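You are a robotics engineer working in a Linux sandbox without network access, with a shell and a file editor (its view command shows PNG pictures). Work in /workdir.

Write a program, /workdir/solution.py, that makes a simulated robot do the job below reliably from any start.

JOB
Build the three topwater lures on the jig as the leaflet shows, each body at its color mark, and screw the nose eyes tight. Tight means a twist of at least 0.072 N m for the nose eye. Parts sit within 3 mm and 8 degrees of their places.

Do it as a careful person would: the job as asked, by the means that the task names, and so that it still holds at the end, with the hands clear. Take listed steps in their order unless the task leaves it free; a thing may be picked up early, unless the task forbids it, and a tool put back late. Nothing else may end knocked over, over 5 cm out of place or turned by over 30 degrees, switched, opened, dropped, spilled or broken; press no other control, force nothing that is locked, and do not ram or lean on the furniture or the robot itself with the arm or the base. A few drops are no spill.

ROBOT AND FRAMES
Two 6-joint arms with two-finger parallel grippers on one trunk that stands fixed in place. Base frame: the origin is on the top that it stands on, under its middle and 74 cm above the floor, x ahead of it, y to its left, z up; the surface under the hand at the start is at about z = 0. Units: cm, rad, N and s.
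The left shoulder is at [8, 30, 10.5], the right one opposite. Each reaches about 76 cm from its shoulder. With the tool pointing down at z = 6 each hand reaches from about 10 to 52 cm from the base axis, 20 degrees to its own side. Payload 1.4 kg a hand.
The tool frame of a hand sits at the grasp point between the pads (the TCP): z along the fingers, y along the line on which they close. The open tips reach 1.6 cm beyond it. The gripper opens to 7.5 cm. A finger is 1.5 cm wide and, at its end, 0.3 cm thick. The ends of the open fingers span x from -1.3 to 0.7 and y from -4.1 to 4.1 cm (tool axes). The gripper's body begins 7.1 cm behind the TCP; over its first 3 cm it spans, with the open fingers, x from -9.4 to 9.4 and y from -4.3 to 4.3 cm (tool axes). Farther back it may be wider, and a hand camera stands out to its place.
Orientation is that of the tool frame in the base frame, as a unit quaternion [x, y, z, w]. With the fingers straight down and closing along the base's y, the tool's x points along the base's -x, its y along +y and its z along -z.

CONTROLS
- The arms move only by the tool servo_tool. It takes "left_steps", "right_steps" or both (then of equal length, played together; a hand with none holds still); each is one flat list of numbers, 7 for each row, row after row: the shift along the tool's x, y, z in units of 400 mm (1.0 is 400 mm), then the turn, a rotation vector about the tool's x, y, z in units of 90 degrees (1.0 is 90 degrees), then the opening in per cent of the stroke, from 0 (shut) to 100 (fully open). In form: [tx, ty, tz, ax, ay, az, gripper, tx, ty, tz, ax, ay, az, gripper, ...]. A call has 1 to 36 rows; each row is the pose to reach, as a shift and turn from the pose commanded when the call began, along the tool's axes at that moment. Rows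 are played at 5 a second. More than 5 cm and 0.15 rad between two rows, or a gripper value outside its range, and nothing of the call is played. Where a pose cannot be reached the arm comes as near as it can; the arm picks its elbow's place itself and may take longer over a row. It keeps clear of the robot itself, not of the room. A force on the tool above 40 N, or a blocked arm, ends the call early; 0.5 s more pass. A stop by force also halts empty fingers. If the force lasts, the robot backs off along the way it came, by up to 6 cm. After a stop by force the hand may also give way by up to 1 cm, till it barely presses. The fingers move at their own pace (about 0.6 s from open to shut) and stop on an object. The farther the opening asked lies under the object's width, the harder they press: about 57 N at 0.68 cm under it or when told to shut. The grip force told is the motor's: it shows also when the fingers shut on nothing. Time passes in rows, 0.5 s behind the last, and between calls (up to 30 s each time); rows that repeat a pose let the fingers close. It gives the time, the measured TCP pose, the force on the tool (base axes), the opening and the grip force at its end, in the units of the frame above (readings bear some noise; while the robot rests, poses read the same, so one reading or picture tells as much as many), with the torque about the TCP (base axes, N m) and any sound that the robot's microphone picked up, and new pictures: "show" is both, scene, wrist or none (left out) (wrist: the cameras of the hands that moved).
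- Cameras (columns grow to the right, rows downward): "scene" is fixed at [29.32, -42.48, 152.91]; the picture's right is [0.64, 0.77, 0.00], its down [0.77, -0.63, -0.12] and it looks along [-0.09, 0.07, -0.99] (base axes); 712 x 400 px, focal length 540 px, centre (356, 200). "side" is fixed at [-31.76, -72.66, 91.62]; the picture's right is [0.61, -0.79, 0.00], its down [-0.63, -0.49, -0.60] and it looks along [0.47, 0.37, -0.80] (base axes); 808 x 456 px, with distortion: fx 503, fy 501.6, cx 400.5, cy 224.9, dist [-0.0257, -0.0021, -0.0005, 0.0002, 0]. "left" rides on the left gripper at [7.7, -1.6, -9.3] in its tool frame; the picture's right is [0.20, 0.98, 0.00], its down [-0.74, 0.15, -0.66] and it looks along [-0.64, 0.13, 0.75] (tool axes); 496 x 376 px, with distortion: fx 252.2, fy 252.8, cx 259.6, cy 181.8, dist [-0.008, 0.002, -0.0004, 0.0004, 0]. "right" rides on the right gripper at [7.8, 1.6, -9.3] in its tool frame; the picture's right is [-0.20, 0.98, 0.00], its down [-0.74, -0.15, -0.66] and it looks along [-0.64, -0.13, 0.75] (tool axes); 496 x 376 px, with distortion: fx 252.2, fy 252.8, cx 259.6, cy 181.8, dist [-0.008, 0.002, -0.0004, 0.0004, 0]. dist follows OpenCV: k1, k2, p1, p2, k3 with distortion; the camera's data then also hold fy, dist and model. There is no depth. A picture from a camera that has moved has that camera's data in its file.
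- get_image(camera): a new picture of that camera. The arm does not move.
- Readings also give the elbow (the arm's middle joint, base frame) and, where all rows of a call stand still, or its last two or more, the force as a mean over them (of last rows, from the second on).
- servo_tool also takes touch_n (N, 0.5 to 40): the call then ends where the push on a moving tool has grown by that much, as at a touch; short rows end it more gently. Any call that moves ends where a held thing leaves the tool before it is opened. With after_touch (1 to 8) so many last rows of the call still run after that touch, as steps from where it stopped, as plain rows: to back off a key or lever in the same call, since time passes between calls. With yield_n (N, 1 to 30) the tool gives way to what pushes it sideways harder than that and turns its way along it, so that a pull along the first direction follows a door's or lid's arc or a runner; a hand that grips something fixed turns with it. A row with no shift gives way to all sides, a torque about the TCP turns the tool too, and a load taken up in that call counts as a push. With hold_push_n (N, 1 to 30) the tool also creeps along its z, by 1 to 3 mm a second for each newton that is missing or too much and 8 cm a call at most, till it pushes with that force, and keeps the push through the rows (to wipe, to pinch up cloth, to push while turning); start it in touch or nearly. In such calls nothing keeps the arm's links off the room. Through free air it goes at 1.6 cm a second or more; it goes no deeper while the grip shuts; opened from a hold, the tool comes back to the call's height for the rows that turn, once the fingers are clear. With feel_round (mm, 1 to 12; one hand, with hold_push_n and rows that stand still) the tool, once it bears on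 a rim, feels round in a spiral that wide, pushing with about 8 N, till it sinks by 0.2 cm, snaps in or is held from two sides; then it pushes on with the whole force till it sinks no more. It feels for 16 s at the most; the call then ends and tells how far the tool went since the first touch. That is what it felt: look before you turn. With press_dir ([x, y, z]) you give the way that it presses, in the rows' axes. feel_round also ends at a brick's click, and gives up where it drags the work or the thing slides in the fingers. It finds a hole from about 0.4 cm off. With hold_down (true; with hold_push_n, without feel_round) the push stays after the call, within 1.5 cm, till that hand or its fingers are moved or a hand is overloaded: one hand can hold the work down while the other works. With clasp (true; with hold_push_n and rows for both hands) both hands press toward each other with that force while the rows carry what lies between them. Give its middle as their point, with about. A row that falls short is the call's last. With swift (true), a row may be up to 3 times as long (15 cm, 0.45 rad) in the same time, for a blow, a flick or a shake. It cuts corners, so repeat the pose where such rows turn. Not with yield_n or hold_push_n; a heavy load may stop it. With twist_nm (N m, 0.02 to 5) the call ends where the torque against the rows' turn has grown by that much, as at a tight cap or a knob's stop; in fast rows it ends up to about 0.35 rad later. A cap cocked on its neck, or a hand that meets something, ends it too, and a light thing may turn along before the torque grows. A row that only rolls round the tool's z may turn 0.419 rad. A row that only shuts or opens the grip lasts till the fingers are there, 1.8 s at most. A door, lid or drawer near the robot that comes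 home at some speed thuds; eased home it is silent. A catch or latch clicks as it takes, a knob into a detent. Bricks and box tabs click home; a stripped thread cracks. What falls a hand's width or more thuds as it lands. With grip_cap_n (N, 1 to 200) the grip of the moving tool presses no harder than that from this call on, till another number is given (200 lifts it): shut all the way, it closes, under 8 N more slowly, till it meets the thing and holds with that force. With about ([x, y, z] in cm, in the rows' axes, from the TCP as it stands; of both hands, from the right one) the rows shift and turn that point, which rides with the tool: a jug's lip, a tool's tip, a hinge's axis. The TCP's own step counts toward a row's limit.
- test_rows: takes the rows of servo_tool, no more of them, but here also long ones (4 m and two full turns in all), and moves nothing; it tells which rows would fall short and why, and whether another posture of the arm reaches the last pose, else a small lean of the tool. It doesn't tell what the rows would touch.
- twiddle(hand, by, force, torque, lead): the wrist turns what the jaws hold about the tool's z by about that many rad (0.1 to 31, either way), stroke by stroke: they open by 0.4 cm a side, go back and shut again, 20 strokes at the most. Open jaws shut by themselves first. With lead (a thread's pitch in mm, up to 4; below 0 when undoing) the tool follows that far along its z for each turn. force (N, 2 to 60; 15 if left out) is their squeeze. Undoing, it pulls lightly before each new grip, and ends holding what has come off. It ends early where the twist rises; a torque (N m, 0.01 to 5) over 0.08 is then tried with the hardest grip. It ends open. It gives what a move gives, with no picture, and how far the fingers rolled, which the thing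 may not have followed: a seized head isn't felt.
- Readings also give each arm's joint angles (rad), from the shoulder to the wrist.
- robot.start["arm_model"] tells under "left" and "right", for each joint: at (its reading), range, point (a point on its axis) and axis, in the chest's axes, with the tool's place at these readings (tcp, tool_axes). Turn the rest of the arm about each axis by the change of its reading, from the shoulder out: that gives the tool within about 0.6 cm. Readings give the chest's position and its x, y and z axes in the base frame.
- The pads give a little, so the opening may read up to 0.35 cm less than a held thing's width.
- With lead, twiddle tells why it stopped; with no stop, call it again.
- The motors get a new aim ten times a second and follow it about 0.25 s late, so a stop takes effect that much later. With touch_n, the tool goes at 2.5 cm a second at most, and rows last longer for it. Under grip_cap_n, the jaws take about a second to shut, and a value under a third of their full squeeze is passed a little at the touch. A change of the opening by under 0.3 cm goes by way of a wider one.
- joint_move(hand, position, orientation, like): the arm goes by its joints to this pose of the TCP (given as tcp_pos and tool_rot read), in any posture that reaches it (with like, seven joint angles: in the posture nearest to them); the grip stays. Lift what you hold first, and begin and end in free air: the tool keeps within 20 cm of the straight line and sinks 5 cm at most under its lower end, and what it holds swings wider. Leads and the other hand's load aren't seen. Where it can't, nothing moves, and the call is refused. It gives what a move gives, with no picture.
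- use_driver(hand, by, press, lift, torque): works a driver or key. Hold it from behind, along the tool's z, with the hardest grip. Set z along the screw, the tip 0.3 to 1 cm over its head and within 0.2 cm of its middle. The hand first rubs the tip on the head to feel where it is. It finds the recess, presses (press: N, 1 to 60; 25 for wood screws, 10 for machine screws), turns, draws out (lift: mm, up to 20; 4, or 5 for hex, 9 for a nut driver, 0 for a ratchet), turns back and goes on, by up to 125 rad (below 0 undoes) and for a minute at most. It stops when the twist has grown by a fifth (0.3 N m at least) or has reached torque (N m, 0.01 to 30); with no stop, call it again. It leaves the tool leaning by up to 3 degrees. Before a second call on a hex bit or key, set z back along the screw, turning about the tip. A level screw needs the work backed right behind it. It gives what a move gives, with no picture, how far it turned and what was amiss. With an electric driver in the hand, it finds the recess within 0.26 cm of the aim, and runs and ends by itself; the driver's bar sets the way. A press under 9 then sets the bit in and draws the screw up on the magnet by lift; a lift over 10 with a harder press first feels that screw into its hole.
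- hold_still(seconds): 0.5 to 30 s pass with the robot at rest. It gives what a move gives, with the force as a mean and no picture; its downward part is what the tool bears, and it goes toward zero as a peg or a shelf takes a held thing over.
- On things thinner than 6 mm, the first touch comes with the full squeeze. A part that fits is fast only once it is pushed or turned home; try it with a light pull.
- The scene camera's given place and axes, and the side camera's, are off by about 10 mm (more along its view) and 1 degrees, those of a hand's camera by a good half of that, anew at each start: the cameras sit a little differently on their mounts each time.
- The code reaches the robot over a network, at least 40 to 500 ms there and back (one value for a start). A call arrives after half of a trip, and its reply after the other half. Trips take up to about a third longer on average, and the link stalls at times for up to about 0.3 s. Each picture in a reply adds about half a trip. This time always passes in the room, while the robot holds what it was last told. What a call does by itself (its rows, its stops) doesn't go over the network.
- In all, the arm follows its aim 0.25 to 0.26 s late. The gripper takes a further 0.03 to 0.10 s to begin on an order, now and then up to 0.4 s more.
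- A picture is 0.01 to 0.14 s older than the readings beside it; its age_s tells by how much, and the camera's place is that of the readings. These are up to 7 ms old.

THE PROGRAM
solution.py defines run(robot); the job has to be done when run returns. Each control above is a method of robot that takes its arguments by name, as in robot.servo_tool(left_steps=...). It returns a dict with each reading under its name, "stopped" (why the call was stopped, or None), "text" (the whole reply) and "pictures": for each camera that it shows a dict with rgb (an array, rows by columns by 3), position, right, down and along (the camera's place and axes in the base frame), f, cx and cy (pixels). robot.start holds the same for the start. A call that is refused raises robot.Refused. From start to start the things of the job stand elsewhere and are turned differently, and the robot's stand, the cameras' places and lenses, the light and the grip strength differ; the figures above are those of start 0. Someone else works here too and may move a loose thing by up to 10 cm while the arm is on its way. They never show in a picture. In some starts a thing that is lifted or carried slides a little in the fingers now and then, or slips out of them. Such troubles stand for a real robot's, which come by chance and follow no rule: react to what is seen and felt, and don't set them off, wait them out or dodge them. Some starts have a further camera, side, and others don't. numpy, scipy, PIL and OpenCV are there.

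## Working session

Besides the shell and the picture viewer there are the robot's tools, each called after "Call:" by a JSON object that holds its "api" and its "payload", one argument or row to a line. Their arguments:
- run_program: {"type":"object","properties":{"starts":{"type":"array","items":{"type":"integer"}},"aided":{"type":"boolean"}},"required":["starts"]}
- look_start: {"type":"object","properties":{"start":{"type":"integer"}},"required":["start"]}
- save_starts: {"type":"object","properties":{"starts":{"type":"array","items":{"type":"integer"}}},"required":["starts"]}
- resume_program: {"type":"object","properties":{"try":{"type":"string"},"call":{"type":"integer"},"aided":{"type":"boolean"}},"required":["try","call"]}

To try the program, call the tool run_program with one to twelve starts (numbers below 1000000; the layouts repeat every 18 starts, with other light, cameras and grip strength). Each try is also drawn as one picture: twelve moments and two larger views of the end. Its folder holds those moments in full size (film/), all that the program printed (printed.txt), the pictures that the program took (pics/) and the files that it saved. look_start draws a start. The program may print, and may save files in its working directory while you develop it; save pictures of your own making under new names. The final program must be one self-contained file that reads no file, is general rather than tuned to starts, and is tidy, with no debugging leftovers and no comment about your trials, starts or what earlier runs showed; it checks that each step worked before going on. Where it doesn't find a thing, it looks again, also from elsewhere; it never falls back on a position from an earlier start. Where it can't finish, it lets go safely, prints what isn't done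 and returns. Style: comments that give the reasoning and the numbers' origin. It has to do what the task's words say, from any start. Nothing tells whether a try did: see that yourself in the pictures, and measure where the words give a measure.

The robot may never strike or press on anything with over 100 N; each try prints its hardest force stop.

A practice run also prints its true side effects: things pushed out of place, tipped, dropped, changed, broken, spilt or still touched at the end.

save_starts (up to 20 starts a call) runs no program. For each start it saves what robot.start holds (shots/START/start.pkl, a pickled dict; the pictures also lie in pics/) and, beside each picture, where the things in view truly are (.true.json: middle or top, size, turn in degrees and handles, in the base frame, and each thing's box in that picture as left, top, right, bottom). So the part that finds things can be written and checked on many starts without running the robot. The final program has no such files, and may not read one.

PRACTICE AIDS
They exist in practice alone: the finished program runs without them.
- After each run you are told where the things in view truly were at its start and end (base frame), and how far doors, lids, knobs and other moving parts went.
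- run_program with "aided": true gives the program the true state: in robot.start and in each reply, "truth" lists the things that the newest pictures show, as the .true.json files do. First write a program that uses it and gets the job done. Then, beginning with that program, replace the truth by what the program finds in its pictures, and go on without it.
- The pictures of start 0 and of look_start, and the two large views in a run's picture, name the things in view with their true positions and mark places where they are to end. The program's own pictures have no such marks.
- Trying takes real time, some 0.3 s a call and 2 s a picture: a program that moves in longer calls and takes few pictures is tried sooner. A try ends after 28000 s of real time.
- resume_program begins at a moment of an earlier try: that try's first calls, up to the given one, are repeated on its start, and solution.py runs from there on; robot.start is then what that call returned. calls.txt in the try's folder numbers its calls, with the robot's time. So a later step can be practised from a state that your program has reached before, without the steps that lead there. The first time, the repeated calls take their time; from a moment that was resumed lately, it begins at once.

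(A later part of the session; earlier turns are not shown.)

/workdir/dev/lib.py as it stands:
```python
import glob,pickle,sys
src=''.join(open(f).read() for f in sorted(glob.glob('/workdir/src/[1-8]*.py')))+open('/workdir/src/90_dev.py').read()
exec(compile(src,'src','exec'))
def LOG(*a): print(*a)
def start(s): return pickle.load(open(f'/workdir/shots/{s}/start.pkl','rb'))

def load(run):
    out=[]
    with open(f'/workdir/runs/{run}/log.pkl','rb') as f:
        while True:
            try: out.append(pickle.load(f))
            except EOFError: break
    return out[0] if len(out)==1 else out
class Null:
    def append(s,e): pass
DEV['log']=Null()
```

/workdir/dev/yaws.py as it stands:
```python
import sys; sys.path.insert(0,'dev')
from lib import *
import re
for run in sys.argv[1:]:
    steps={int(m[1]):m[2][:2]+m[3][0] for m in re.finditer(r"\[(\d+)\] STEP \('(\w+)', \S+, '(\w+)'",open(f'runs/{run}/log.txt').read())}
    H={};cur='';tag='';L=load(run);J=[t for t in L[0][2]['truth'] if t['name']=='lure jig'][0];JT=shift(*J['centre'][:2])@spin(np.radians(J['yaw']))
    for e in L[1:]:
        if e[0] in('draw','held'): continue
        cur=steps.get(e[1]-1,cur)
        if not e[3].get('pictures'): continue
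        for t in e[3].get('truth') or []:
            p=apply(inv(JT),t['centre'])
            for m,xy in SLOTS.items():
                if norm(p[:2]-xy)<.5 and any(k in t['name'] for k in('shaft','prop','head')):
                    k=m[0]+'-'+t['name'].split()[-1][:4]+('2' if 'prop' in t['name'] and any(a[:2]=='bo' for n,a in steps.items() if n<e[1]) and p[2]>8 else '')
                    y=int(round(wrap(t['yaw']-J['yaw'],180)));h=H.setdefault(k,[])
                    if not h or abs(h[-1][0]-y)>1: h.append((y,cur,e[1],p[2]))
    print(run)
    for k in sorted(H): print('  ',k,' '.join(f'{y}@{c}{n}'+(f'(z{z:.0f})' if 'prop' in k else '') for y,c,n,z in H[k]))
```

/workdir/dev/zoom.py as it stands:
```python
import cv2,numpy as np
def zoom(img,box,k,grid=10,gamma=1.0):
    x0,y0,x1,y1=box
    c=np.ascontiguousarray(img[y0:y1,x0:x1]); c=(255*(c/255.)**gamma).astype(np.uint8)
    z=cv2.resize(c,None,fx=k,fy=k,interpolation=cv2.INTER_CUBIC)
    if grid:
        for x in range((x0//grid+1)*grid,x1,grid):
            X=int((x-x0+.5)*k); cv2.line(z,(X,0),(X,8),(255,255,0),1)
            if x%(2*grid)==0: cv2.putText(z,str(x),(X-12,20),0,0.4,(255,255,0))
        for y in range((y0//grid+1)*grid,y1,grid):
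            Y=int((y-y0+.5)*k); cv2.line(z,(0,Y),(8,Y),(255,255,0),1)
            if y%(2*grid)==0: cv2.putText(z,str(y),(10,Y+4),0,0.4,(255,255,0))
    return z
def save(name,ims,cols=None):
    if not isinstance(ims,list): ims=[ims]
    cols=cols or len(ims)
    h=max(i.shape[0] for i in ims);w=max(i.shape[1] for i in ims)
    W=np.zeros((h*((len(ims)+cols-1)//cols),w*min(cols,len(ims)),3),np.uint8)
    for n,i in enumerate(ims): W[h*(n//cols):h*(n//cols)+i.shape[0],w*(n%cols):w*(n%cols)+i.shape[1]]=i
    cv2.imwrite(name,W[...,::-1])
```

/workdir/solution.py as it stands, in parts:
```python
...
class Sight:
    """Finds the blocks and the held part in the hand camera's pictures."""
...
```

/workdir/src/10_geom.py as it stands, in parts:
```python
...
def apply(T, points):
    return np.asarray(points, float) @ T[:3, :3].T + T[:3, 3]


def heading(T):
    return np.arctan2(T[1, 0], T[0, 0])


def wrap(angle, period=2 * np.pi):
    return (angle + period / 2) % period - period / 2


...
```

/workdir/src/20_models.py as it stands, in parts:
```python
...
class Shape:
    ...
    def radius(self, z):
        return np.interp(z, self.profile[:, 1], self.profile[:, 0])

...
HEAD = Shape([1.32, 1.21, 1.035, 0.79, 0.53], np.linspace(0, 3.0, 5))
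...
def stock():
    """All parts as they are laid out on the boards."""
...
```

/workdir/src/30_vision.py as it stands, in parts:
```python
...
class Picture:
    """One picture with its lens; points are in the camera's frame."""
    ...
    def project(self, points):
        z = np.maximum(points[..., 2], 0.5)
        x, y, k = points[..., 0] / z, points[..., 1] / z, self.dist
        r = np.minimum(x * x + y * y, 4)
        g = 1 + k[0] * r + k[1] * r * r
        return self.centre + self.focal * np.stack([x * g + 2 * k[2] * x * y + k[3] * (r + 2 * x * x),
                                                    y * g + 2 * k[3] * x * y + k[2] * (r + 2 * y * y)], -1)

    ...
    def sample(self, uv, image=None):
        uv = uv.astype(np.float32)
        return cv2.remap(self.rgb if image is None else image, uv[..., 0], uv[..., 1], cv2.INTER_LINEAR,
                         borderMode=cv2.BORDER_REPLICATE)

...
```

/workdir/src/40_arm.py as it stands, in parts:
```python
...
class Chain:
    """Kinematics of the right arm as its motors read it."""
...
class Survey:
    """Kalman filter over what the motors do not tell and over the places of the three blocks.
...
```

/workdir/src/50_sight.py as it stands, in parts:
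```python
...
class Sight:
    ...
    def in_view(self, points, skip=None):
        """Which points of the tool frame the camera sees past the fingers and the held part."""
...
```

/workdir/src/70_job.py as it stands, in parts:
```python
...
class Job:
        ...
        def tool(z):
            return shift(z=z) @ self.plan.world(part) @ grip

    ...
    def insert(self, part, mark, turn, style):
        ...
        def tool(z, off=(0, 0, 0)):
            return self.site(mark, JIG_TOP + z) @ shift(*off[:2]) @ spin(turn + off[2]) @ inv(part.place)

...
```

View /workdir/runs/017_start19/film.png

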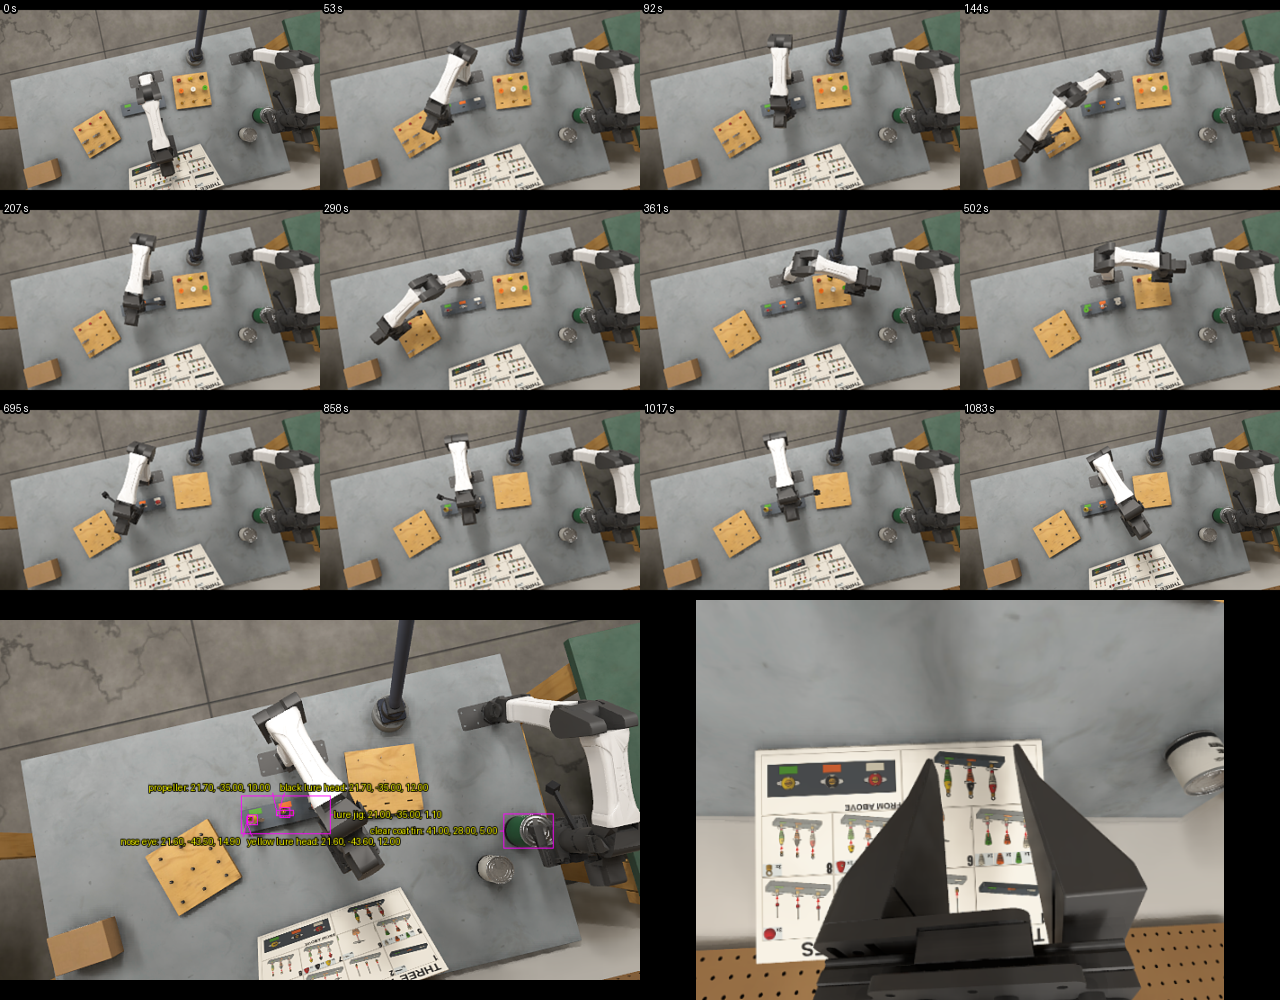

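```bash
cd /workdir; grep -v "fine\|block" runs/017_start19/log.txt | awk '/STEP \(.eye/{f=1} f' | cut -c1-220 | head -70; cat runs/017_start19/printed.txt | head -30; python3 - <<'E'
import sys; sys.path.insert(0,'dev')
from lib import *
L=load('017_start19')
e=[e for e in L if e[0]=='servo_tool'][-1]
print(e[3]['text']); print([k for k in e[3]])
for t in L[0][2]['truth']: print(t['name'],t['centre'],t.get('size'))
E
```

```text
[349] STEP ('eye', None, 'green') 612.0
[349] grasp eye brass 0.62 [  0. -52. -40.]
[358] held gripped eye w 1.17 None
[359] held lifted eye w 1.17 None
[360] held carried eye w 1.17 None
[361]   down 0.6 [-0.021 -0.097 14.658] [-3.9, 2.0, -3.5]
[362]   down 0.3 [-0.019  0.006 14.453] [2.5, -2.6, 1.4]
[363]   down 0.0 [-0.004 -0.079 14.175] [5.6, -2.4, 3.6]
[364]   down -0.3 [-0.058 -0.013 13.957] [3.5, -2.9, 2.3]
[365]   down -0.6 [ 0.135 -0.01  13.747] [0.4, 0.8, 2.5]
[366]   down -0.9 [-0.013 -0.039 13.755] [2.1, -2.8, 7.0]
[366] screw 13.755280636891973 [-0.433  0.   ]
[371] stroke 0 1.15 1.15 [-0.022 -0.104 13.692] [-0.03, -0.12, 0.1] 0.012
[375] stroke 1 1.12 1.12 [ 0.052  0.02  13.67 ] [-0.06, -0.09, 0.07] 0.015
[379] stroke 2 1.13 1.13 [ 0.077 -0.024 13.642] [-0.03, -0.08, 0.07] 0.008
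[383] stroke 3 1.15 1.15 [ 0.085 -0.083 13.621] [0.02, -0.04, 0.07] 0.012
[387] stroke 4 1.12 1.12 [ 0.038 -0.056 13.653] [-0.11, -0.09, 0.06] 0.006
[391] stroke 5 1.15 1.15 [ 0.022 -0.1   13.653] [0.0, -0.05, 0.09] 0.014
[395] stroke 6 1.15 1.15 [ 0.048 -0.125 13.641] [-0.04, -0.09, 0.07] 0.016
[399] servo_tool ['stopped in row 19 (right hand): the torque grew by the amount asked; the commanded pose is now the measured one']
[399] stop 7 1.16 1.18 108.01840700882579 [ 0.1   -0.071 13.536] [0.02, 0.05, 0.2]
[400] again no stop [-0.01, -0.09, 0.27] 0.008
[402] STEP ('eye', None, 'orange') 764.2
[402] grasp eye brass 0.59 [  3. -52. -20.]
[411] held gripped eye w 1.16 None
[412] held lifted eye w 1.16 None
[413] held carried eye w 1.16 None
[414]   down 0.6 [ 0.004  0.217 14.632] [0.4, -0.7, 2.2]
[419]   down 0.3 [-0.025  0.031 14.513] [0.6, 0.0, -2.0]
[420]   down 0.0 [ 0.043  0.206 14.358] [1.3, 0.2, 0.7]
[421]   down -0.3 [ 0.048 -0.06  13.862] [1.0, -1.0, 2.1]
[422]   down -0.6 [-0.003 -0.015 13.824] [2.3, -1.6, 4.2]
[423]   down -0.9 [ 0.012 -0.123 13.818] [2.1, -1.5, 9.9]
[423] screw 13.818368808451284 [2.574 2.   ]
[428] stroke 0 1.13 1.12 [-0.112 -0.42  13.618] [0.0, 0.08, 0.08] -0.016
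[432] stroke 1 1.16 1.15 [-0.04  -0.388 13.597] [0.03, 0.07, 0.07] -0.016
[436] stroke 2 1.15 1.14 [-0.14  -0.377 13.678] [-0.01, -0.04, 0.09] -0.023
[440] stroke 3 1.16 1.15 [-0.041 -0.361 13.646] [0.03, -0.05, 0.1] -0.018
[444] stroke 4 1.11 1.1 [-0.013 -0.363 13.505] [-0.07, -0.05, 0.03] -0.016
[448] stroke 5 1.14 1.13 [-0.079 -0.333 13.529] [-0.01, 0.0, 0.05] -0.022
[452] stroke 6 1.14 1.13 [-0.031 -0.364 13.615] [-0.01, 0.02, 0.08] -0.016
[456] servo_tool ['stopped in row 17 (right hand): the torque grew by the amount asked; the commanded pose is now the measured one']
[456] stop 7 1.14 1.14 101.1801874577799 [ 0.143 -0.127 13.464] [0.02, 0.15, 0.19]
[457] again no stop [-0.02, -0.01, 0.31] 0.03
[459] STEP ('eye', None, 'white') 913.1
[459] grasp eye brass 0.59 [  3. -52.  10.]
[468] held gripped eye w 1.17 None
[469] held lifted eye w 1.17 None
[470] held carried eye w 1.17 None
[471]   down 0.6 [-0.084  0.04  14.692] [-3.0, 0.2, -1.0]
[476]   down 0.3 [ 0.043  0.129 14.403] [1.5, 0.6, 3.8]
[477]   down 0.0 [ 0.001 -0.063 14.01 ] [2.4, -0.5, 2.2]
[478]   down -0.3 [-0.031  0.073 13.954] [3.6, 0.3, 2.9]
[479]   down -0.6 [ 0.062 -0.002 13.869] [3.4, -0.3, 5.2]
[480]   down -0.9 [ 0.042  0.016 13.838] [0.3, 0.6, 10.8]
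[480] screw 13.83783917179992 [2.504 3.   ]
[485] stroke 0 1.15 1.14 [ 0.113 -0.56  13.742] [-0.01, 0.02, 0.09] -0.004
[489] stroke 1 1.15 1.14 [ 0.146 -0.606 13.741] [0.04, -0.03, 0.1] -0.004
[493] stroke 2 1.15 1.14 [ 0.15  -0.515 13.641] [-0.04, -0.01, 0.05] -0.006
[497] stroke 3 1.14 1.15 [ 0.217 -0.551 13.69 ] [-0.01, 0.02, 0.11] 0.008
[501] stroke 4 1.17 1.14 [ 0.143 -0.558 13.64 ] [0.04, 0.01, 0.07] 0.006
[505] stroke 5 1.16 1.15 [ 0.195 -0.645 13.651] [-0.03, 0.12, 0.11] 0.005
[509] stroke 6 1.14 1.13 [ 0.097 -0.563 13.622] [-0.09, -0.04, 0.09] -0.008
[513] stroke 7 1.13 1.17 [ 0.554 -0.234 13.448] [-0.2, 0.14, 0.6] 0.044
[517] servo_tool ['stopped in row 18 (right hand): the held thing left the tool; the commanded pose is now the measured one']
[517] stop 8 1.26 0.02 102.28725306373944 [ 0.054  0.161 13.555] [-0.02, -0.01, -0.05]
[518] again no stop [0.04, -0.06, 0.07] 0.006
[521] DONE
[523] wall 18:39:35 1082.3
time: 1082.3
left_tcp_pos: [39.73, 29.44, 11.75]
left_tool_rot: [-0.001, 1.0, -0.006, -0.003]
left_force: [0.9, -0.5, 0.3]
left_moment: [-0.01, 0.0, -0.02]
left_width: 7.49
left_grip_force: 0.1
left_joint angles: [0.009, 0.435, 0.0, 1.325, 1.389, 1.559, 0.01]
left_elbow: [18.76, 29.96, 34.48]
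right_tcp_pos: [30.57, -22.29, 21.35]
right_tool_rot: [-0.144, 0.981, 0.035, 0.126]
right_force: [-0.1, 0.8, -2.1]
right_moment: [0.02, 0.07, 0.05]
right_width: 4.02
right_grip_force: 0.2
right_joint angles: [0.283, -0.068, 0.0, 1.522, 1.428, 1.536, -0.005]
right_elbow: [6.21, -29.59, 36.73]
right joints allow a turn about the tool's z of: [2.094, -2.094]
chest position: [0.01, -0.01, 10.49]
chest axes: [[1.0, 0.0, 0.0], [0.0, 1.0, 0.0], [0.0, 0.0, 1.0]]
['stopped', 'text', 'time', 'left_tcp_pos', 'left_tool_rot', 'left_force', 'left_moment', 'left_width', 'left_grip_force', 'left_joint angles', 'left_elbow', 'right_tcp_pos', 'right_tool_rot', 'right_force', 'right_moment', 'right_width', 'right_grip_force', 'right_joint angles', 'right_elbow', "right joints allow a turn about the tool's z of", 'chest position', 'chest axes', 'truth', 'pictures']
lure jig [21.0, -35.0, 1.1] [25.0, 6.4, 2.2]
lure shaft [25.6, -0.5, 7.2] [1.5, 1.5, 13.3]
propeller [30.8, -63.5, 3.2] [4.6, 1.1, 1.0]
red bead [22.1, -59.4, 3.3] [1.4, 1.4, 1.1]
white lure body [18.5, -6.3, 4.3] [2.7, 2.7, 4.8]
red lure head [11.4, -12.2, 3.4] [2.7, 2.7, 3.0]
lure shaft [25.0, -6.9, 7.2] [1.5, 1.5, 13.3]
propeller [33.0, -69.9, 3.2] [4.6, 1.1, 1.0]
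red bead [24.1, -65.5, 3.3] [1.4, 1.4, 1.1]
orange lure body [17.9, -12.8, 3.8] [2.7, 2.7, 3.8]
propeller [36.8, -61.5, 3.2] [4.6, 1.1, 1.0]
black lure head [12.7, 0.8, 3.4] [2.7, 2.7, 3.0]
lure shaft [24.3, -13.4, 7.2] [1.5, 1.5, 13.3]
propeller [39.0, -67.9, 3.2] [4.6, 1.1, 1.0]
red bead [26.2, -71.7, 3.3] [1.4, 1.4, 1.1]
green lure body [19.1, 0.2, 4.3] [2.7, 2.7, 4.8]
```

```bash
cd /workdir; grep -v "fine\|block" runs/017_start25/log.txt | awk '/STEP \(.eye/{f=1} f' | cut -c1-170 | grep -v "stroke [1-6]" | head -40; for r in runs/017_*; do echo $r $(grep -h "screw" $r/log.txt | awk '{printf "%.2f %s %s %s | ", $3,$4,$5,$6}'); done
```

```text
[344] STEP ('eye', None, 'green') 660.2
[344] grasp eye brass 0.62 [  0. -69. -40.]
[351] held gripped eye w 1.2 None
[352] held lifted eye w 1.2 None
[353] held carried eye w 1.2 None
[354]   down 0.6 [-0.09   0.097 14.704] [-0.8, 0.5, -0.4]
[355]   down 0.3 [ 0.003 -0.034 14.474] [1.7, -0.2, 1.8]
[356]   down 0.0 [-0.148 -0.102 14.209] [2.3, -3.6, 2.8]
[357]   down -0.3 [-0.093 -0.132 14.036] [0.7, -0.1, 4.1]
[358]   down -0.6 [-0.109 -0.114 14.008] [0.3, -1.1, 7.8]
[358] screw 14.007850489325609 [-0.275  0.   ]
[360] servo_tool ['heard: thud']
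[363] stroke 0 0.0 0.0 [-0.102  0.025 14.025] [-0.05, -0.14, 0.08] 0.004
[375] servo_tool ['stopped in row 13 (right hand): the held thing left the tool; the commanded pose is now the measured one']
[375] stop 3 0.11 0.01 69.72180195466625 [ 0.082  0.106 14.007] [-0.01, -0.01, -0.04]
[378]  + [hand(level, ends[0])], swift=True)
    ~~~~~~~~~^^^^^^^^^^^^^^^^^^^^^^^^^^^^^^^^^^^^^^^^^^^^^^^^^^^^^^^^^^^^^^^^^^^
  File "solution.py", line 640, in trace
    self.play(aims, **options)
    ~~~~~~~~~^^^^^^^^^^^^^^^^^
  File "solution.py", line 579, in play
    reply = self.robot.servo_tool(right_steps=self.rows(batch, [self.opening] * len(batch)), show=show, **options)
  File "solution.py", line 1148, in f
    out = getattr(s.r, k)(**kw)
    return self._answer()
           ~~~~~~~~~~~~^^
Refused: row 1 steps farther than a row can; nothing moved

[378] wall 18:17:32 746.0
runs/017_start18 13.81 [-1.195 0. ] |
runs/017_start19 13.76 [-0.433 0. ] | 13.82 [2.574 2. ] | 13.84 [2.504 3. ] |
runs/017_start20 13.81 [-0.267 0. ] | 13.78 [3.249 0. ] | 13.76 [3.824 2. ] | 0.00 tool, style) | 0.00 1112, in screw |
runs/017_start21
runs/017_start22
runs/017_start23
runs/017_start24
runs/017_start25 14.01 [-0.275 0. ] |
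runs/017_start26 13.75 [-2.536 0. ] | 0.00 1120, in screw |
runs/017_start32
runs/017_start34
runs/017_start35 13.77 [-3.78 0. ] | 0.00 1120, in screw |
```

```bash
cd /workdir
cat > dev/snap.py <<'E'
import sys,glob,pickle,copy,os,numpy as np
sys.path.insert(0,'/workdir/dev')
from lib import load
os.chdir('/tmp')
for d in sorted(glob.glob(f'/workdir/runs/{sys.argv[1]}_*')):
    run=d.split('/')[-1];L=load(run);G={};exec(open(d+'/solution.py').read(),G)
    calls=[e for e in L if e[0] not in('draw','held','start')];cases=[]
    class R:
        Refused=KeyError;start=L[0][2];n=0
        def __getattr__(s,k):
            def f(**kw):
                e=calls[s.n];assert e[0]==k;s.n+=1;R.last=e[3] if 'right' in e[3].get('pictures',{}) else getattr(R,'last',None);return e[3]
            return f
    r=R();old=G['Sight'].block
    def block(s,name):
        a=s.arm;c=dict(run=run,n=r.n,name=name,x=s.survey.x.copy(),cov=s.survey.cov.copy(),last=s.survey.last,q=a.q,width=a.width,mount=a.mount,pic=R.last['pictures']['right'],parts=[(p.host,p.place.copy()) for p in s.parts],truth=R.last.get('truth'))
        c['ok']=old(s,name);c['x1']=s.survey.x.copy();cases.append(c);return c['ok']
    G['Sight'].block=block;G['LOG']=lambda*a:0;G['DEV']['log']=[]
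    try:G['run'](r)
    except Exception as e:print(e)
    print(run,r.n,len(calls),len(cases),flush=True);pickle.dump((L[0][2],cases),open(f'/tmp/snap_{run}.pkl','wb'))
E
time python3 dev/snap.py 017; python3 dev/yaws.py 017_start18 017_start19 017_start20 017_start25 017_start26 017_start35 017_start21 017_start22 017_start23 017_start24 017_start32 | cut -c1-150 | grep -v shaf
```

```text
017_start18 387 387 77
017_start19 523 523 82
017_start20 583 583 82
017_start21 201 201 45
017_start22 255 255 49
017_start23 229 229 49
Still running in the background as job /tmp/bash_jobs.1000/6ae4d21d7752 (pid 4139).
```

```bash
cat /tmp/bash_jobs.1000/6ae4d21d7752/stdout | tail -n +7; tail -3 /tmp/bash_jobs.1000/6ae4d21d7752/stderr
```

```text
017_start24 105 105 25
017_start25 378 378 74
017_start26 402 402 74
017_start32 197 197 45
017_start34 5 5 2
017_start35 410 410 74
017_start18
   g-prop 50@prg61(z16) 0@prg73(z8) -7@eyg344(z4) -14@eyg373(z4) -12@eyo377(z4)
   o-head 70@heo292 0@heo302 2@hew304
   o-prop 70@pro83(z16) 0@pro95(z9) -5@prw97(z4)
   o-prop2 70@pro252(z16) 0@pro264(z11) -2@heg266(z10)
   w-head -79@hew314 1@hew325
   w-prop -80@prw105(z16) 0@prw118(z9)
017_start19
   g-head -4@eyw523
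   g-prop 50@prg80(z16) 0@prg91(z8) -4@eyg370(z4) -6@eyg399(z4)
   o-head 80@heo314 1@heo328 -2@eyo427 -6@eyo456 -8@eyo457
   o-prop 70@pro101(z16) 0@pro115(z9) -4@eyo427(z4) -7@eyo456(z4) -9@eyo457(z4)
   o-prop2 69@pro269(z16) 0@pro279(z11) -3@eyo427(z10) -6@eyo456(z10) -8@eyo457(z10)
   w-head -59@hew338 1@hew348 -2@eyw484 32@eyw521
   w-prop -81@prw124(z16) -1@prw134(z9) -5@eyw484(z4) -11@eyw513(z4) 4@eyw517(z4)
017_start20
   g-prop 50@prg112(z16) 0@prg125(z9) -4@eyg406(z4) -7@eyg435(z4)
   o-head -89@heo350 1@heo364 -5@eyo492 -7@eyo496 -5@eyo500 -8@eyo501 -5@eyw504
   o-prop 70@pro134(z16) 0@pro146(z9) -6@eyo492(z4) -8@eyo496(z4) -6@eyo500(z4) -9@eyo501(z4) -6@eyw504(z4)
   o-prop2 70@pro305(z16) -1@pro319(z11) 1@heo364(z10) -5@eyo492(z10) -7@eyo496(z10) -5@eyo500(z10) -8@eyo501(z10) -6@eyw504(z10)
   w-head -57@hew373 -7@hew387 -11@eyw528 -17@eyw557 -19@eyw565 -21@eyw569 -23@eyw573 -25@eyw577
   w-prop -80@prw156(z16) -1@prw170(z9) -5@eyw528(z4) -10@eyw557(z4) -12@eyw561(z4) -15@eyw569(z4) -18@eyw577(z4)
017_start25
   g-prop 50@prg70(z16) 0@prg83(z9) -2@eyg362(z4)
   o-head 81@heo308 1@heo320
   o-prop 70@pro95(z16) 0@pro107(z8)
   o-prop2 70@pro266(z16) 0@pro276(z10) 4@heg278(z10)
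   w-head -30@hew329 0@hew343
   w-prop -80@prw117(z16) 0@prw129(z9)
017_start26
   g-prop 59@prg63(z16) -1@prg73(z9) -4@eyg398(z4) -2@eyg401(z4)
   o-head -78@heo311 12@heo325
   o-prop 79@pro85(z16) -2@pro98(z8)
   o-prop2 80@pro267(z16) 0@pro278(z11) -2@heg280(z10)
   w-head -70@hew337 0@hew347
   w-prop -81@prw111(z16) 0@prw121(z9)
017_start35
   g-prop 50@prg71(z16) 0@prg81(z9) -2@eyg377(z4) -7@eyg407(z4) -5@eyg409(z4)
   o-head 70@heo320 0@heo332
   o-prop 70@pro90(z16) -1@pro102(z9)
   o-prop2 70@pro274(z16) 0@pro286(z11) -11@heg288(z10)
   w-head -56@hew341 -6@hew353
   w-prop -80@prw114(z16) 0@prw126(z9)
017_start21
   g-prop 50@prg64(z16) 0@prg76(z8)
   o-prop 70@pro88(z16) 0@pro101(z9) 2@prw103(z4)
   w-prop -81@prw113(z16) -1@prw123(z8)
017_start22
   g-prop 50@prg86(z16) 0@prg99(z9)
   o-prop 69@pro111(z16) 0@pro125(z9) 5@prw127(z4)
   w-prop -70@prw138(z16) -1@prw148(z8) 1@beg150(z4)
017_start23
   g-prop 50@prg65(z16) 0@prg78(z9)
   o-prop 70@pro87(z16) 0@pro101(z9)
   w-prop -81@prw114(z16) 0@prw124(z9) 3@beg126(z4)
017_start24
   g-prop 50@prg81(z16) 0@prg93(z9)
017_start32
   g-prop 49@prg73(z16) 0@prg83(z9)
   o-prop 70@pro92(z16) 0@pro102(z9) 2@prw104(z4)
   w-prop -81@prw115(z16) 0@prw125(z9)
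real	15m8.110s
user	14m38.990s
sys	0m8.944s
```

```bash
cd /workdir; cat > dev/cases.py <<'E'
import sys; sys.path.insert(0,'/workdir/dev')
from lib import *
import lib
class Fake: pass
def cases(run):
    st,C=pickle.load(open(f'/tmp/snap_{run}.pkl','rb'));ch=Chain(st)
    for c in C:
        a=Fake();a.chain=ch;a.survey=Survey(ch);a.survey.x,a.survey.cov,a.survey.last=c['x'].copy(),c['cov'].copy(),c['last']
        a.q,a.width,a.mount,a.picture=c['q'],c['width'],c['mount'],Picture(c['pic']);parts=stock()
        for p,(h,T) in zip(parts,c['parts']): p.host,p.place=h,T
        a.pose=a.survey.tool(a.q,c['x1'])
        yield c,Sight(a,parts)
RUNS=[f[10:-4] for f in sorted(glob.glob('/tmp/snap_*.pkl'))]
E
cat > /tmp/u.py <<'E'
from cases import *
from zoom import save
ims=[]
for run in RUNS[:8]:
  for tint in('black','yellow','red'):
    best=None
    for c,s in cases(run):
        if c['name']!='tall' or not c['ok']: continue
        p=[p for p in s.parts if p.tint==tint and p.kind=='head'][0]
        if p.host!='tall': continue
        T=inv(s.arm.pose)@s.survey.block('tall',c['x1'])@p.place;eye=apply(inv(T),s.arm.mount[:3,3]);side=np.sign(eye[1])
        P=apply(T,[[0,side*1.15,1.2]])
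        if not s.in_view(P)[0]: continue
        sc=abs(eye[1])/norm(eye)**2
        if best is None or sc>best[0]: best=(sc,T,s,side,eye)
    sc,T,s,side,eye=best
    z,u=np.meshgrid(np.arange(3,0,-.02),np.arange(-1.2,1.2,.02),indexing='ij');r=HEAD.radius(z);a=u/1.1
    P=np.stack([r*np.sin(a),side*r*np.cos(a),z],-1)
    im=np.ascontiguousarray(s.arm.picture.sample(s.arm.picture.project(apply(inv(s.arm.mount)@T,P))).clip(0,255).astype(np.uint8))
    for k in range(0,150,25): im[k,:6]=255
    im[:8,60]=255
    ims.append(cv2.resize(im,None,fx=1.5,fy=1.5));print(run,tint,eye.round(1))
save('pics/a.png',ims,6)
E
PYTHONPATH=dev python3 /tmp/u.py
```

```text
Traceback (most recent call last):
  File "/tmp/u.py", line 1, in <module>
    from cases import *
  File "/workdir/dev/cases.py", line 2, in <module>
    from lib import *
  File "/workdir/dev/lib.py", line 3, in <module>
    exec(compile(src,'src','exec'))
    ~~~~^^^^^^^^^^^^^^^^^^^^^^^^^^^
  File "src", line 1, in <module>
ModuleNotFoundError: No module named 'cv2'
```

View /workdir/pics/a.png

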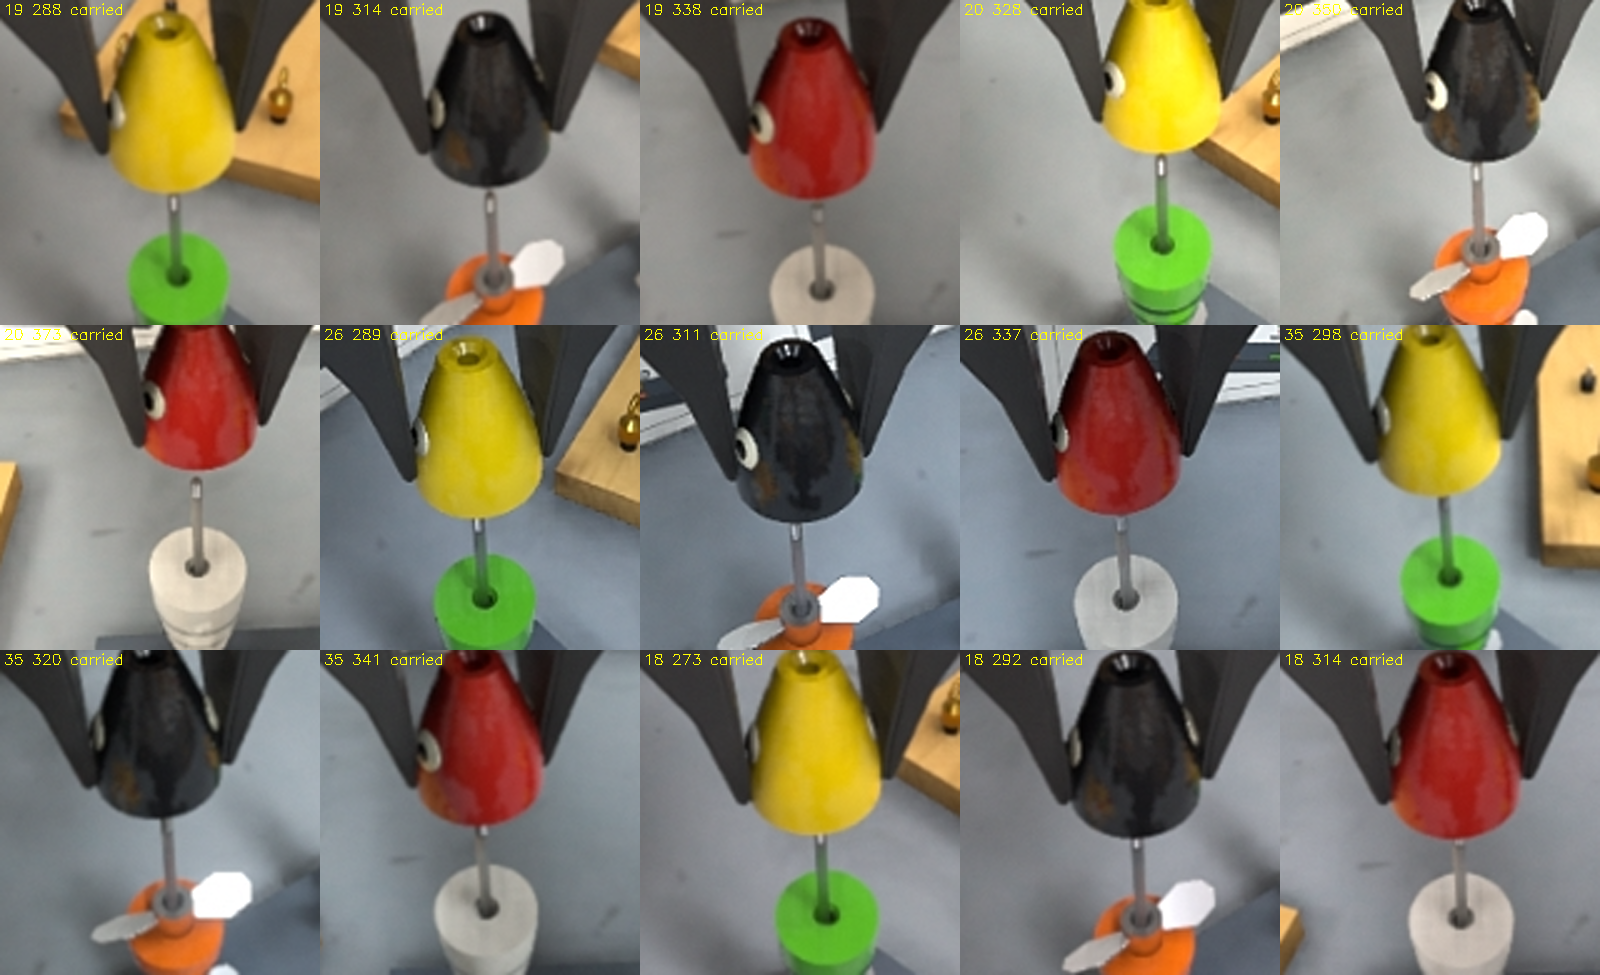

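```bash
cd /workdir; cat > dev/py <<'E'
#!/bin/bash
cd /workdir; OMP_NUM_THREADS=1 OPENBLAS_NUM_THREADS=1 PYTHONPATH=$PYTHONPATH:/workdir/dev exec python3 "$@"
E
chmod +x dev/py; dev/py /tmp/u.py 2>&1 | tail -30
```

```text
017_start18 black [ 8.3  3.6 11.3]
017_start18 yellow [15.3 13.1 13.9]
017_start18 red [ 8.8 13.1 13.9]
017_start19 black [ 8.8 -3.1 10.2]
017_start19 yellow [ 8.6 -3.  10. ]
017_start19 red [ 2.1 -3.  10. ]
017_start20 black [ 8.7 -5.4 13.4]
017_start20 yellow [ 8.5 -5.4  9.9]
017_start20 red [ 2.  -5.4  9.9]
017_start21 black [15.3 -3.9 23.9]
017_start21 yellow [ 8.8 -3.9 23.9]
017_start21 red [ 2.3 -3.9 23.9]
017_start22 black [16.5 -4.9 24.1]
017_start22 yellow [ 9.6 -2.6 13.6]
017_start22 red [ 3.5 -4.9 24.1]
017_start23 black [ 6.9 -0.8 11.7]
017_start23 yellow [10.3 -2.6 14.2]
017_start23 red [ 4.1 -3.5 24.6]
017_start24 black [15.4 -4.6 24.2]
017_start24 yellow [ 8.9 -4.6 24.2]
017_start24 red [ 2.4 -4.6 24.2]
017_start25 black [ 9.3 -3.7 12.8]
017_start25 yellow [ 9.4 -3.8  9.3]
017_start25 red [ 4.8 -9.   9.3]
```

View /workdir/pics/a.png

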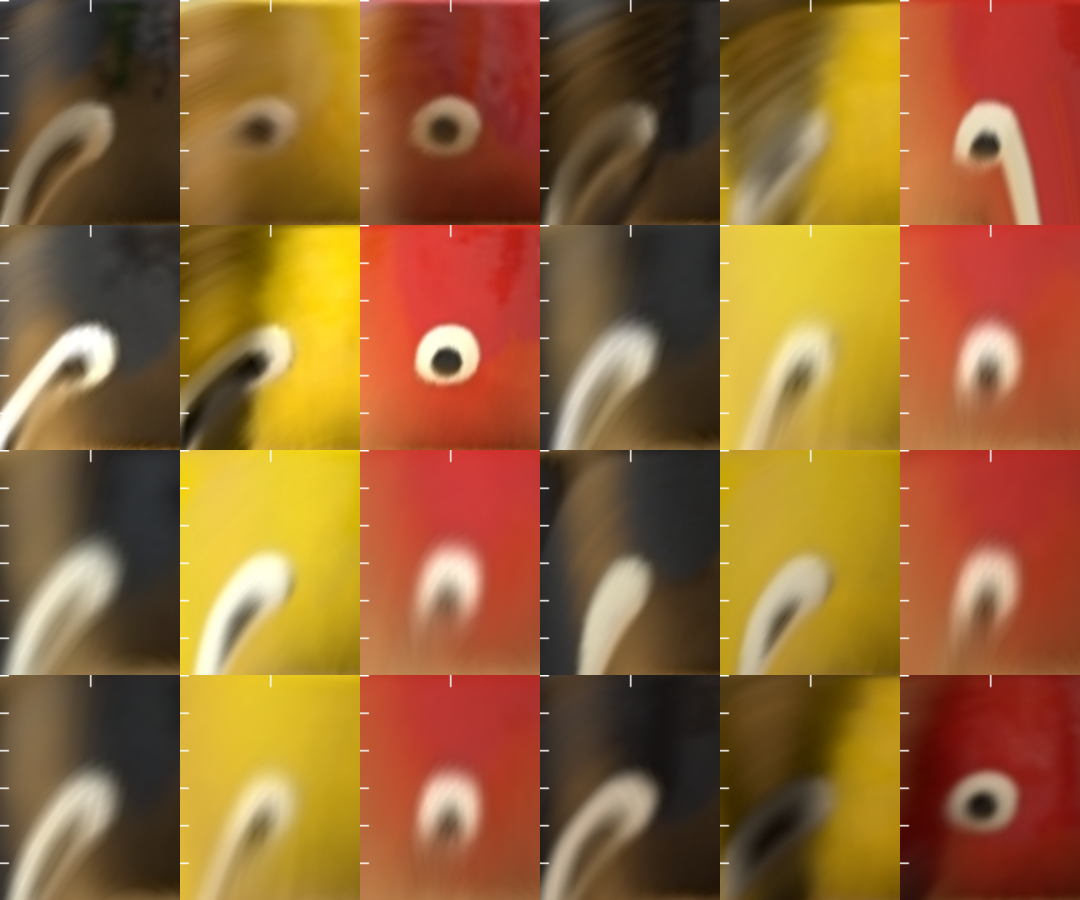

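```bash
cd /workdir; cat > /tmp/h.py <<'E'
from lib import *
R=pickle.load(open('/tmp/recs017.pkl','rb'))
for r in R:
    if r['kind']=='head' and r['tag']=='carried':
        G=inv(r['place']);a=np.degrees(wrap(heading(G)+np.pi))
        t=[t for t in r['truth'] if 'head' in t['name'] and r['tint'] in t['name']]
        j=[t for t in r['truth'] if t['name']=='lure jig']
        print(r['run'],r['tint'],round(a),r['width'],t and round(wrap(t[0]['yaw']-np.degrees(heading(r['pose']@r['place'])),180)))
E
dev/py /tmp/h.py; grep -h "held.*head" runs/017_*/log.txt | grep -v None | awk '{print $3,$6,$(NF-2)}' | head -60 | paste -sd' '
```

```text
017_start18 yellow -180 2.61 []
017_start18 black -180 2.58 0
017_start18 red -180 2.56 1
017_start19 yellow 170 2.53 []
017_start19 black 170 2.51 0
017_start19 red 160 2.38 1
017_start20 yellow 160 2.38 []
017_start20 black 160 2.36 0
017_start20 red 150 2.4 -8
017_start25 yellow 170 2.55 []
017_start25 black 170 2.5 1
017_start25 red 130 2.54 0
017_start26 yellow 170 2.5 []
017_start26 black 169 2.39 12
017_start26 red 169 2.54 -1
017_start35 yellow 170 2.53 []
017_start35 black -180 2.6 0
017_start35 red 150 2.38 -6
gripped 2.61 0, lifted 2.61 0, carried 2.61 -69, threaded 2.61 -69, low 2.61 -19, gripped 2.58 0, lifted 2.58 0, carried 2.58 0, threaded 2.58 0, low 2.58 0, gripped 2.56 0, lifted 2.56 0, carried 2.56 1, threaded 2.56 0, low 2.56 0, gripped 2.53 1, lifted 2.53 0, carried 2.53 -66, threaded 2.53 -66, low 2.53 -6, gripped 2.51 1, lifted 2.51 1, carried 2.51 0, threaded 2.51 1, low 2.52 1, gripped 2.38 1, lifted 2.38 1, carried 2.38 1, threaded 2.38 1, low 2.38 1, gripped 2.39 0, lifted 2.38 0, carried 2.38 -74, threaded 2.38 -74, low 2.38 -5, gripped 2.37 1, lifted 2.37 1, carried 2.36 0, threaded 2.36 1, low 2.36 1, gripped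 2.4 -7, lifted 2.4 -7, carried 2.4 -8, threaded 2.4 -7, low 2.4 -8, gripped 2.55 0, lifted 2.55 0, carried 2.55 -64, threaded 2.55 -64, low 2.55 -4, gripped 2.5 1, lifted 2.5 1, carried 2.5 1, threaded 2.5 1, low 2.5 1, gripped 2.54 0, lifted 2.54 0, carried 2.54 0, threaded 2.54 0, low 2.54 0,
```

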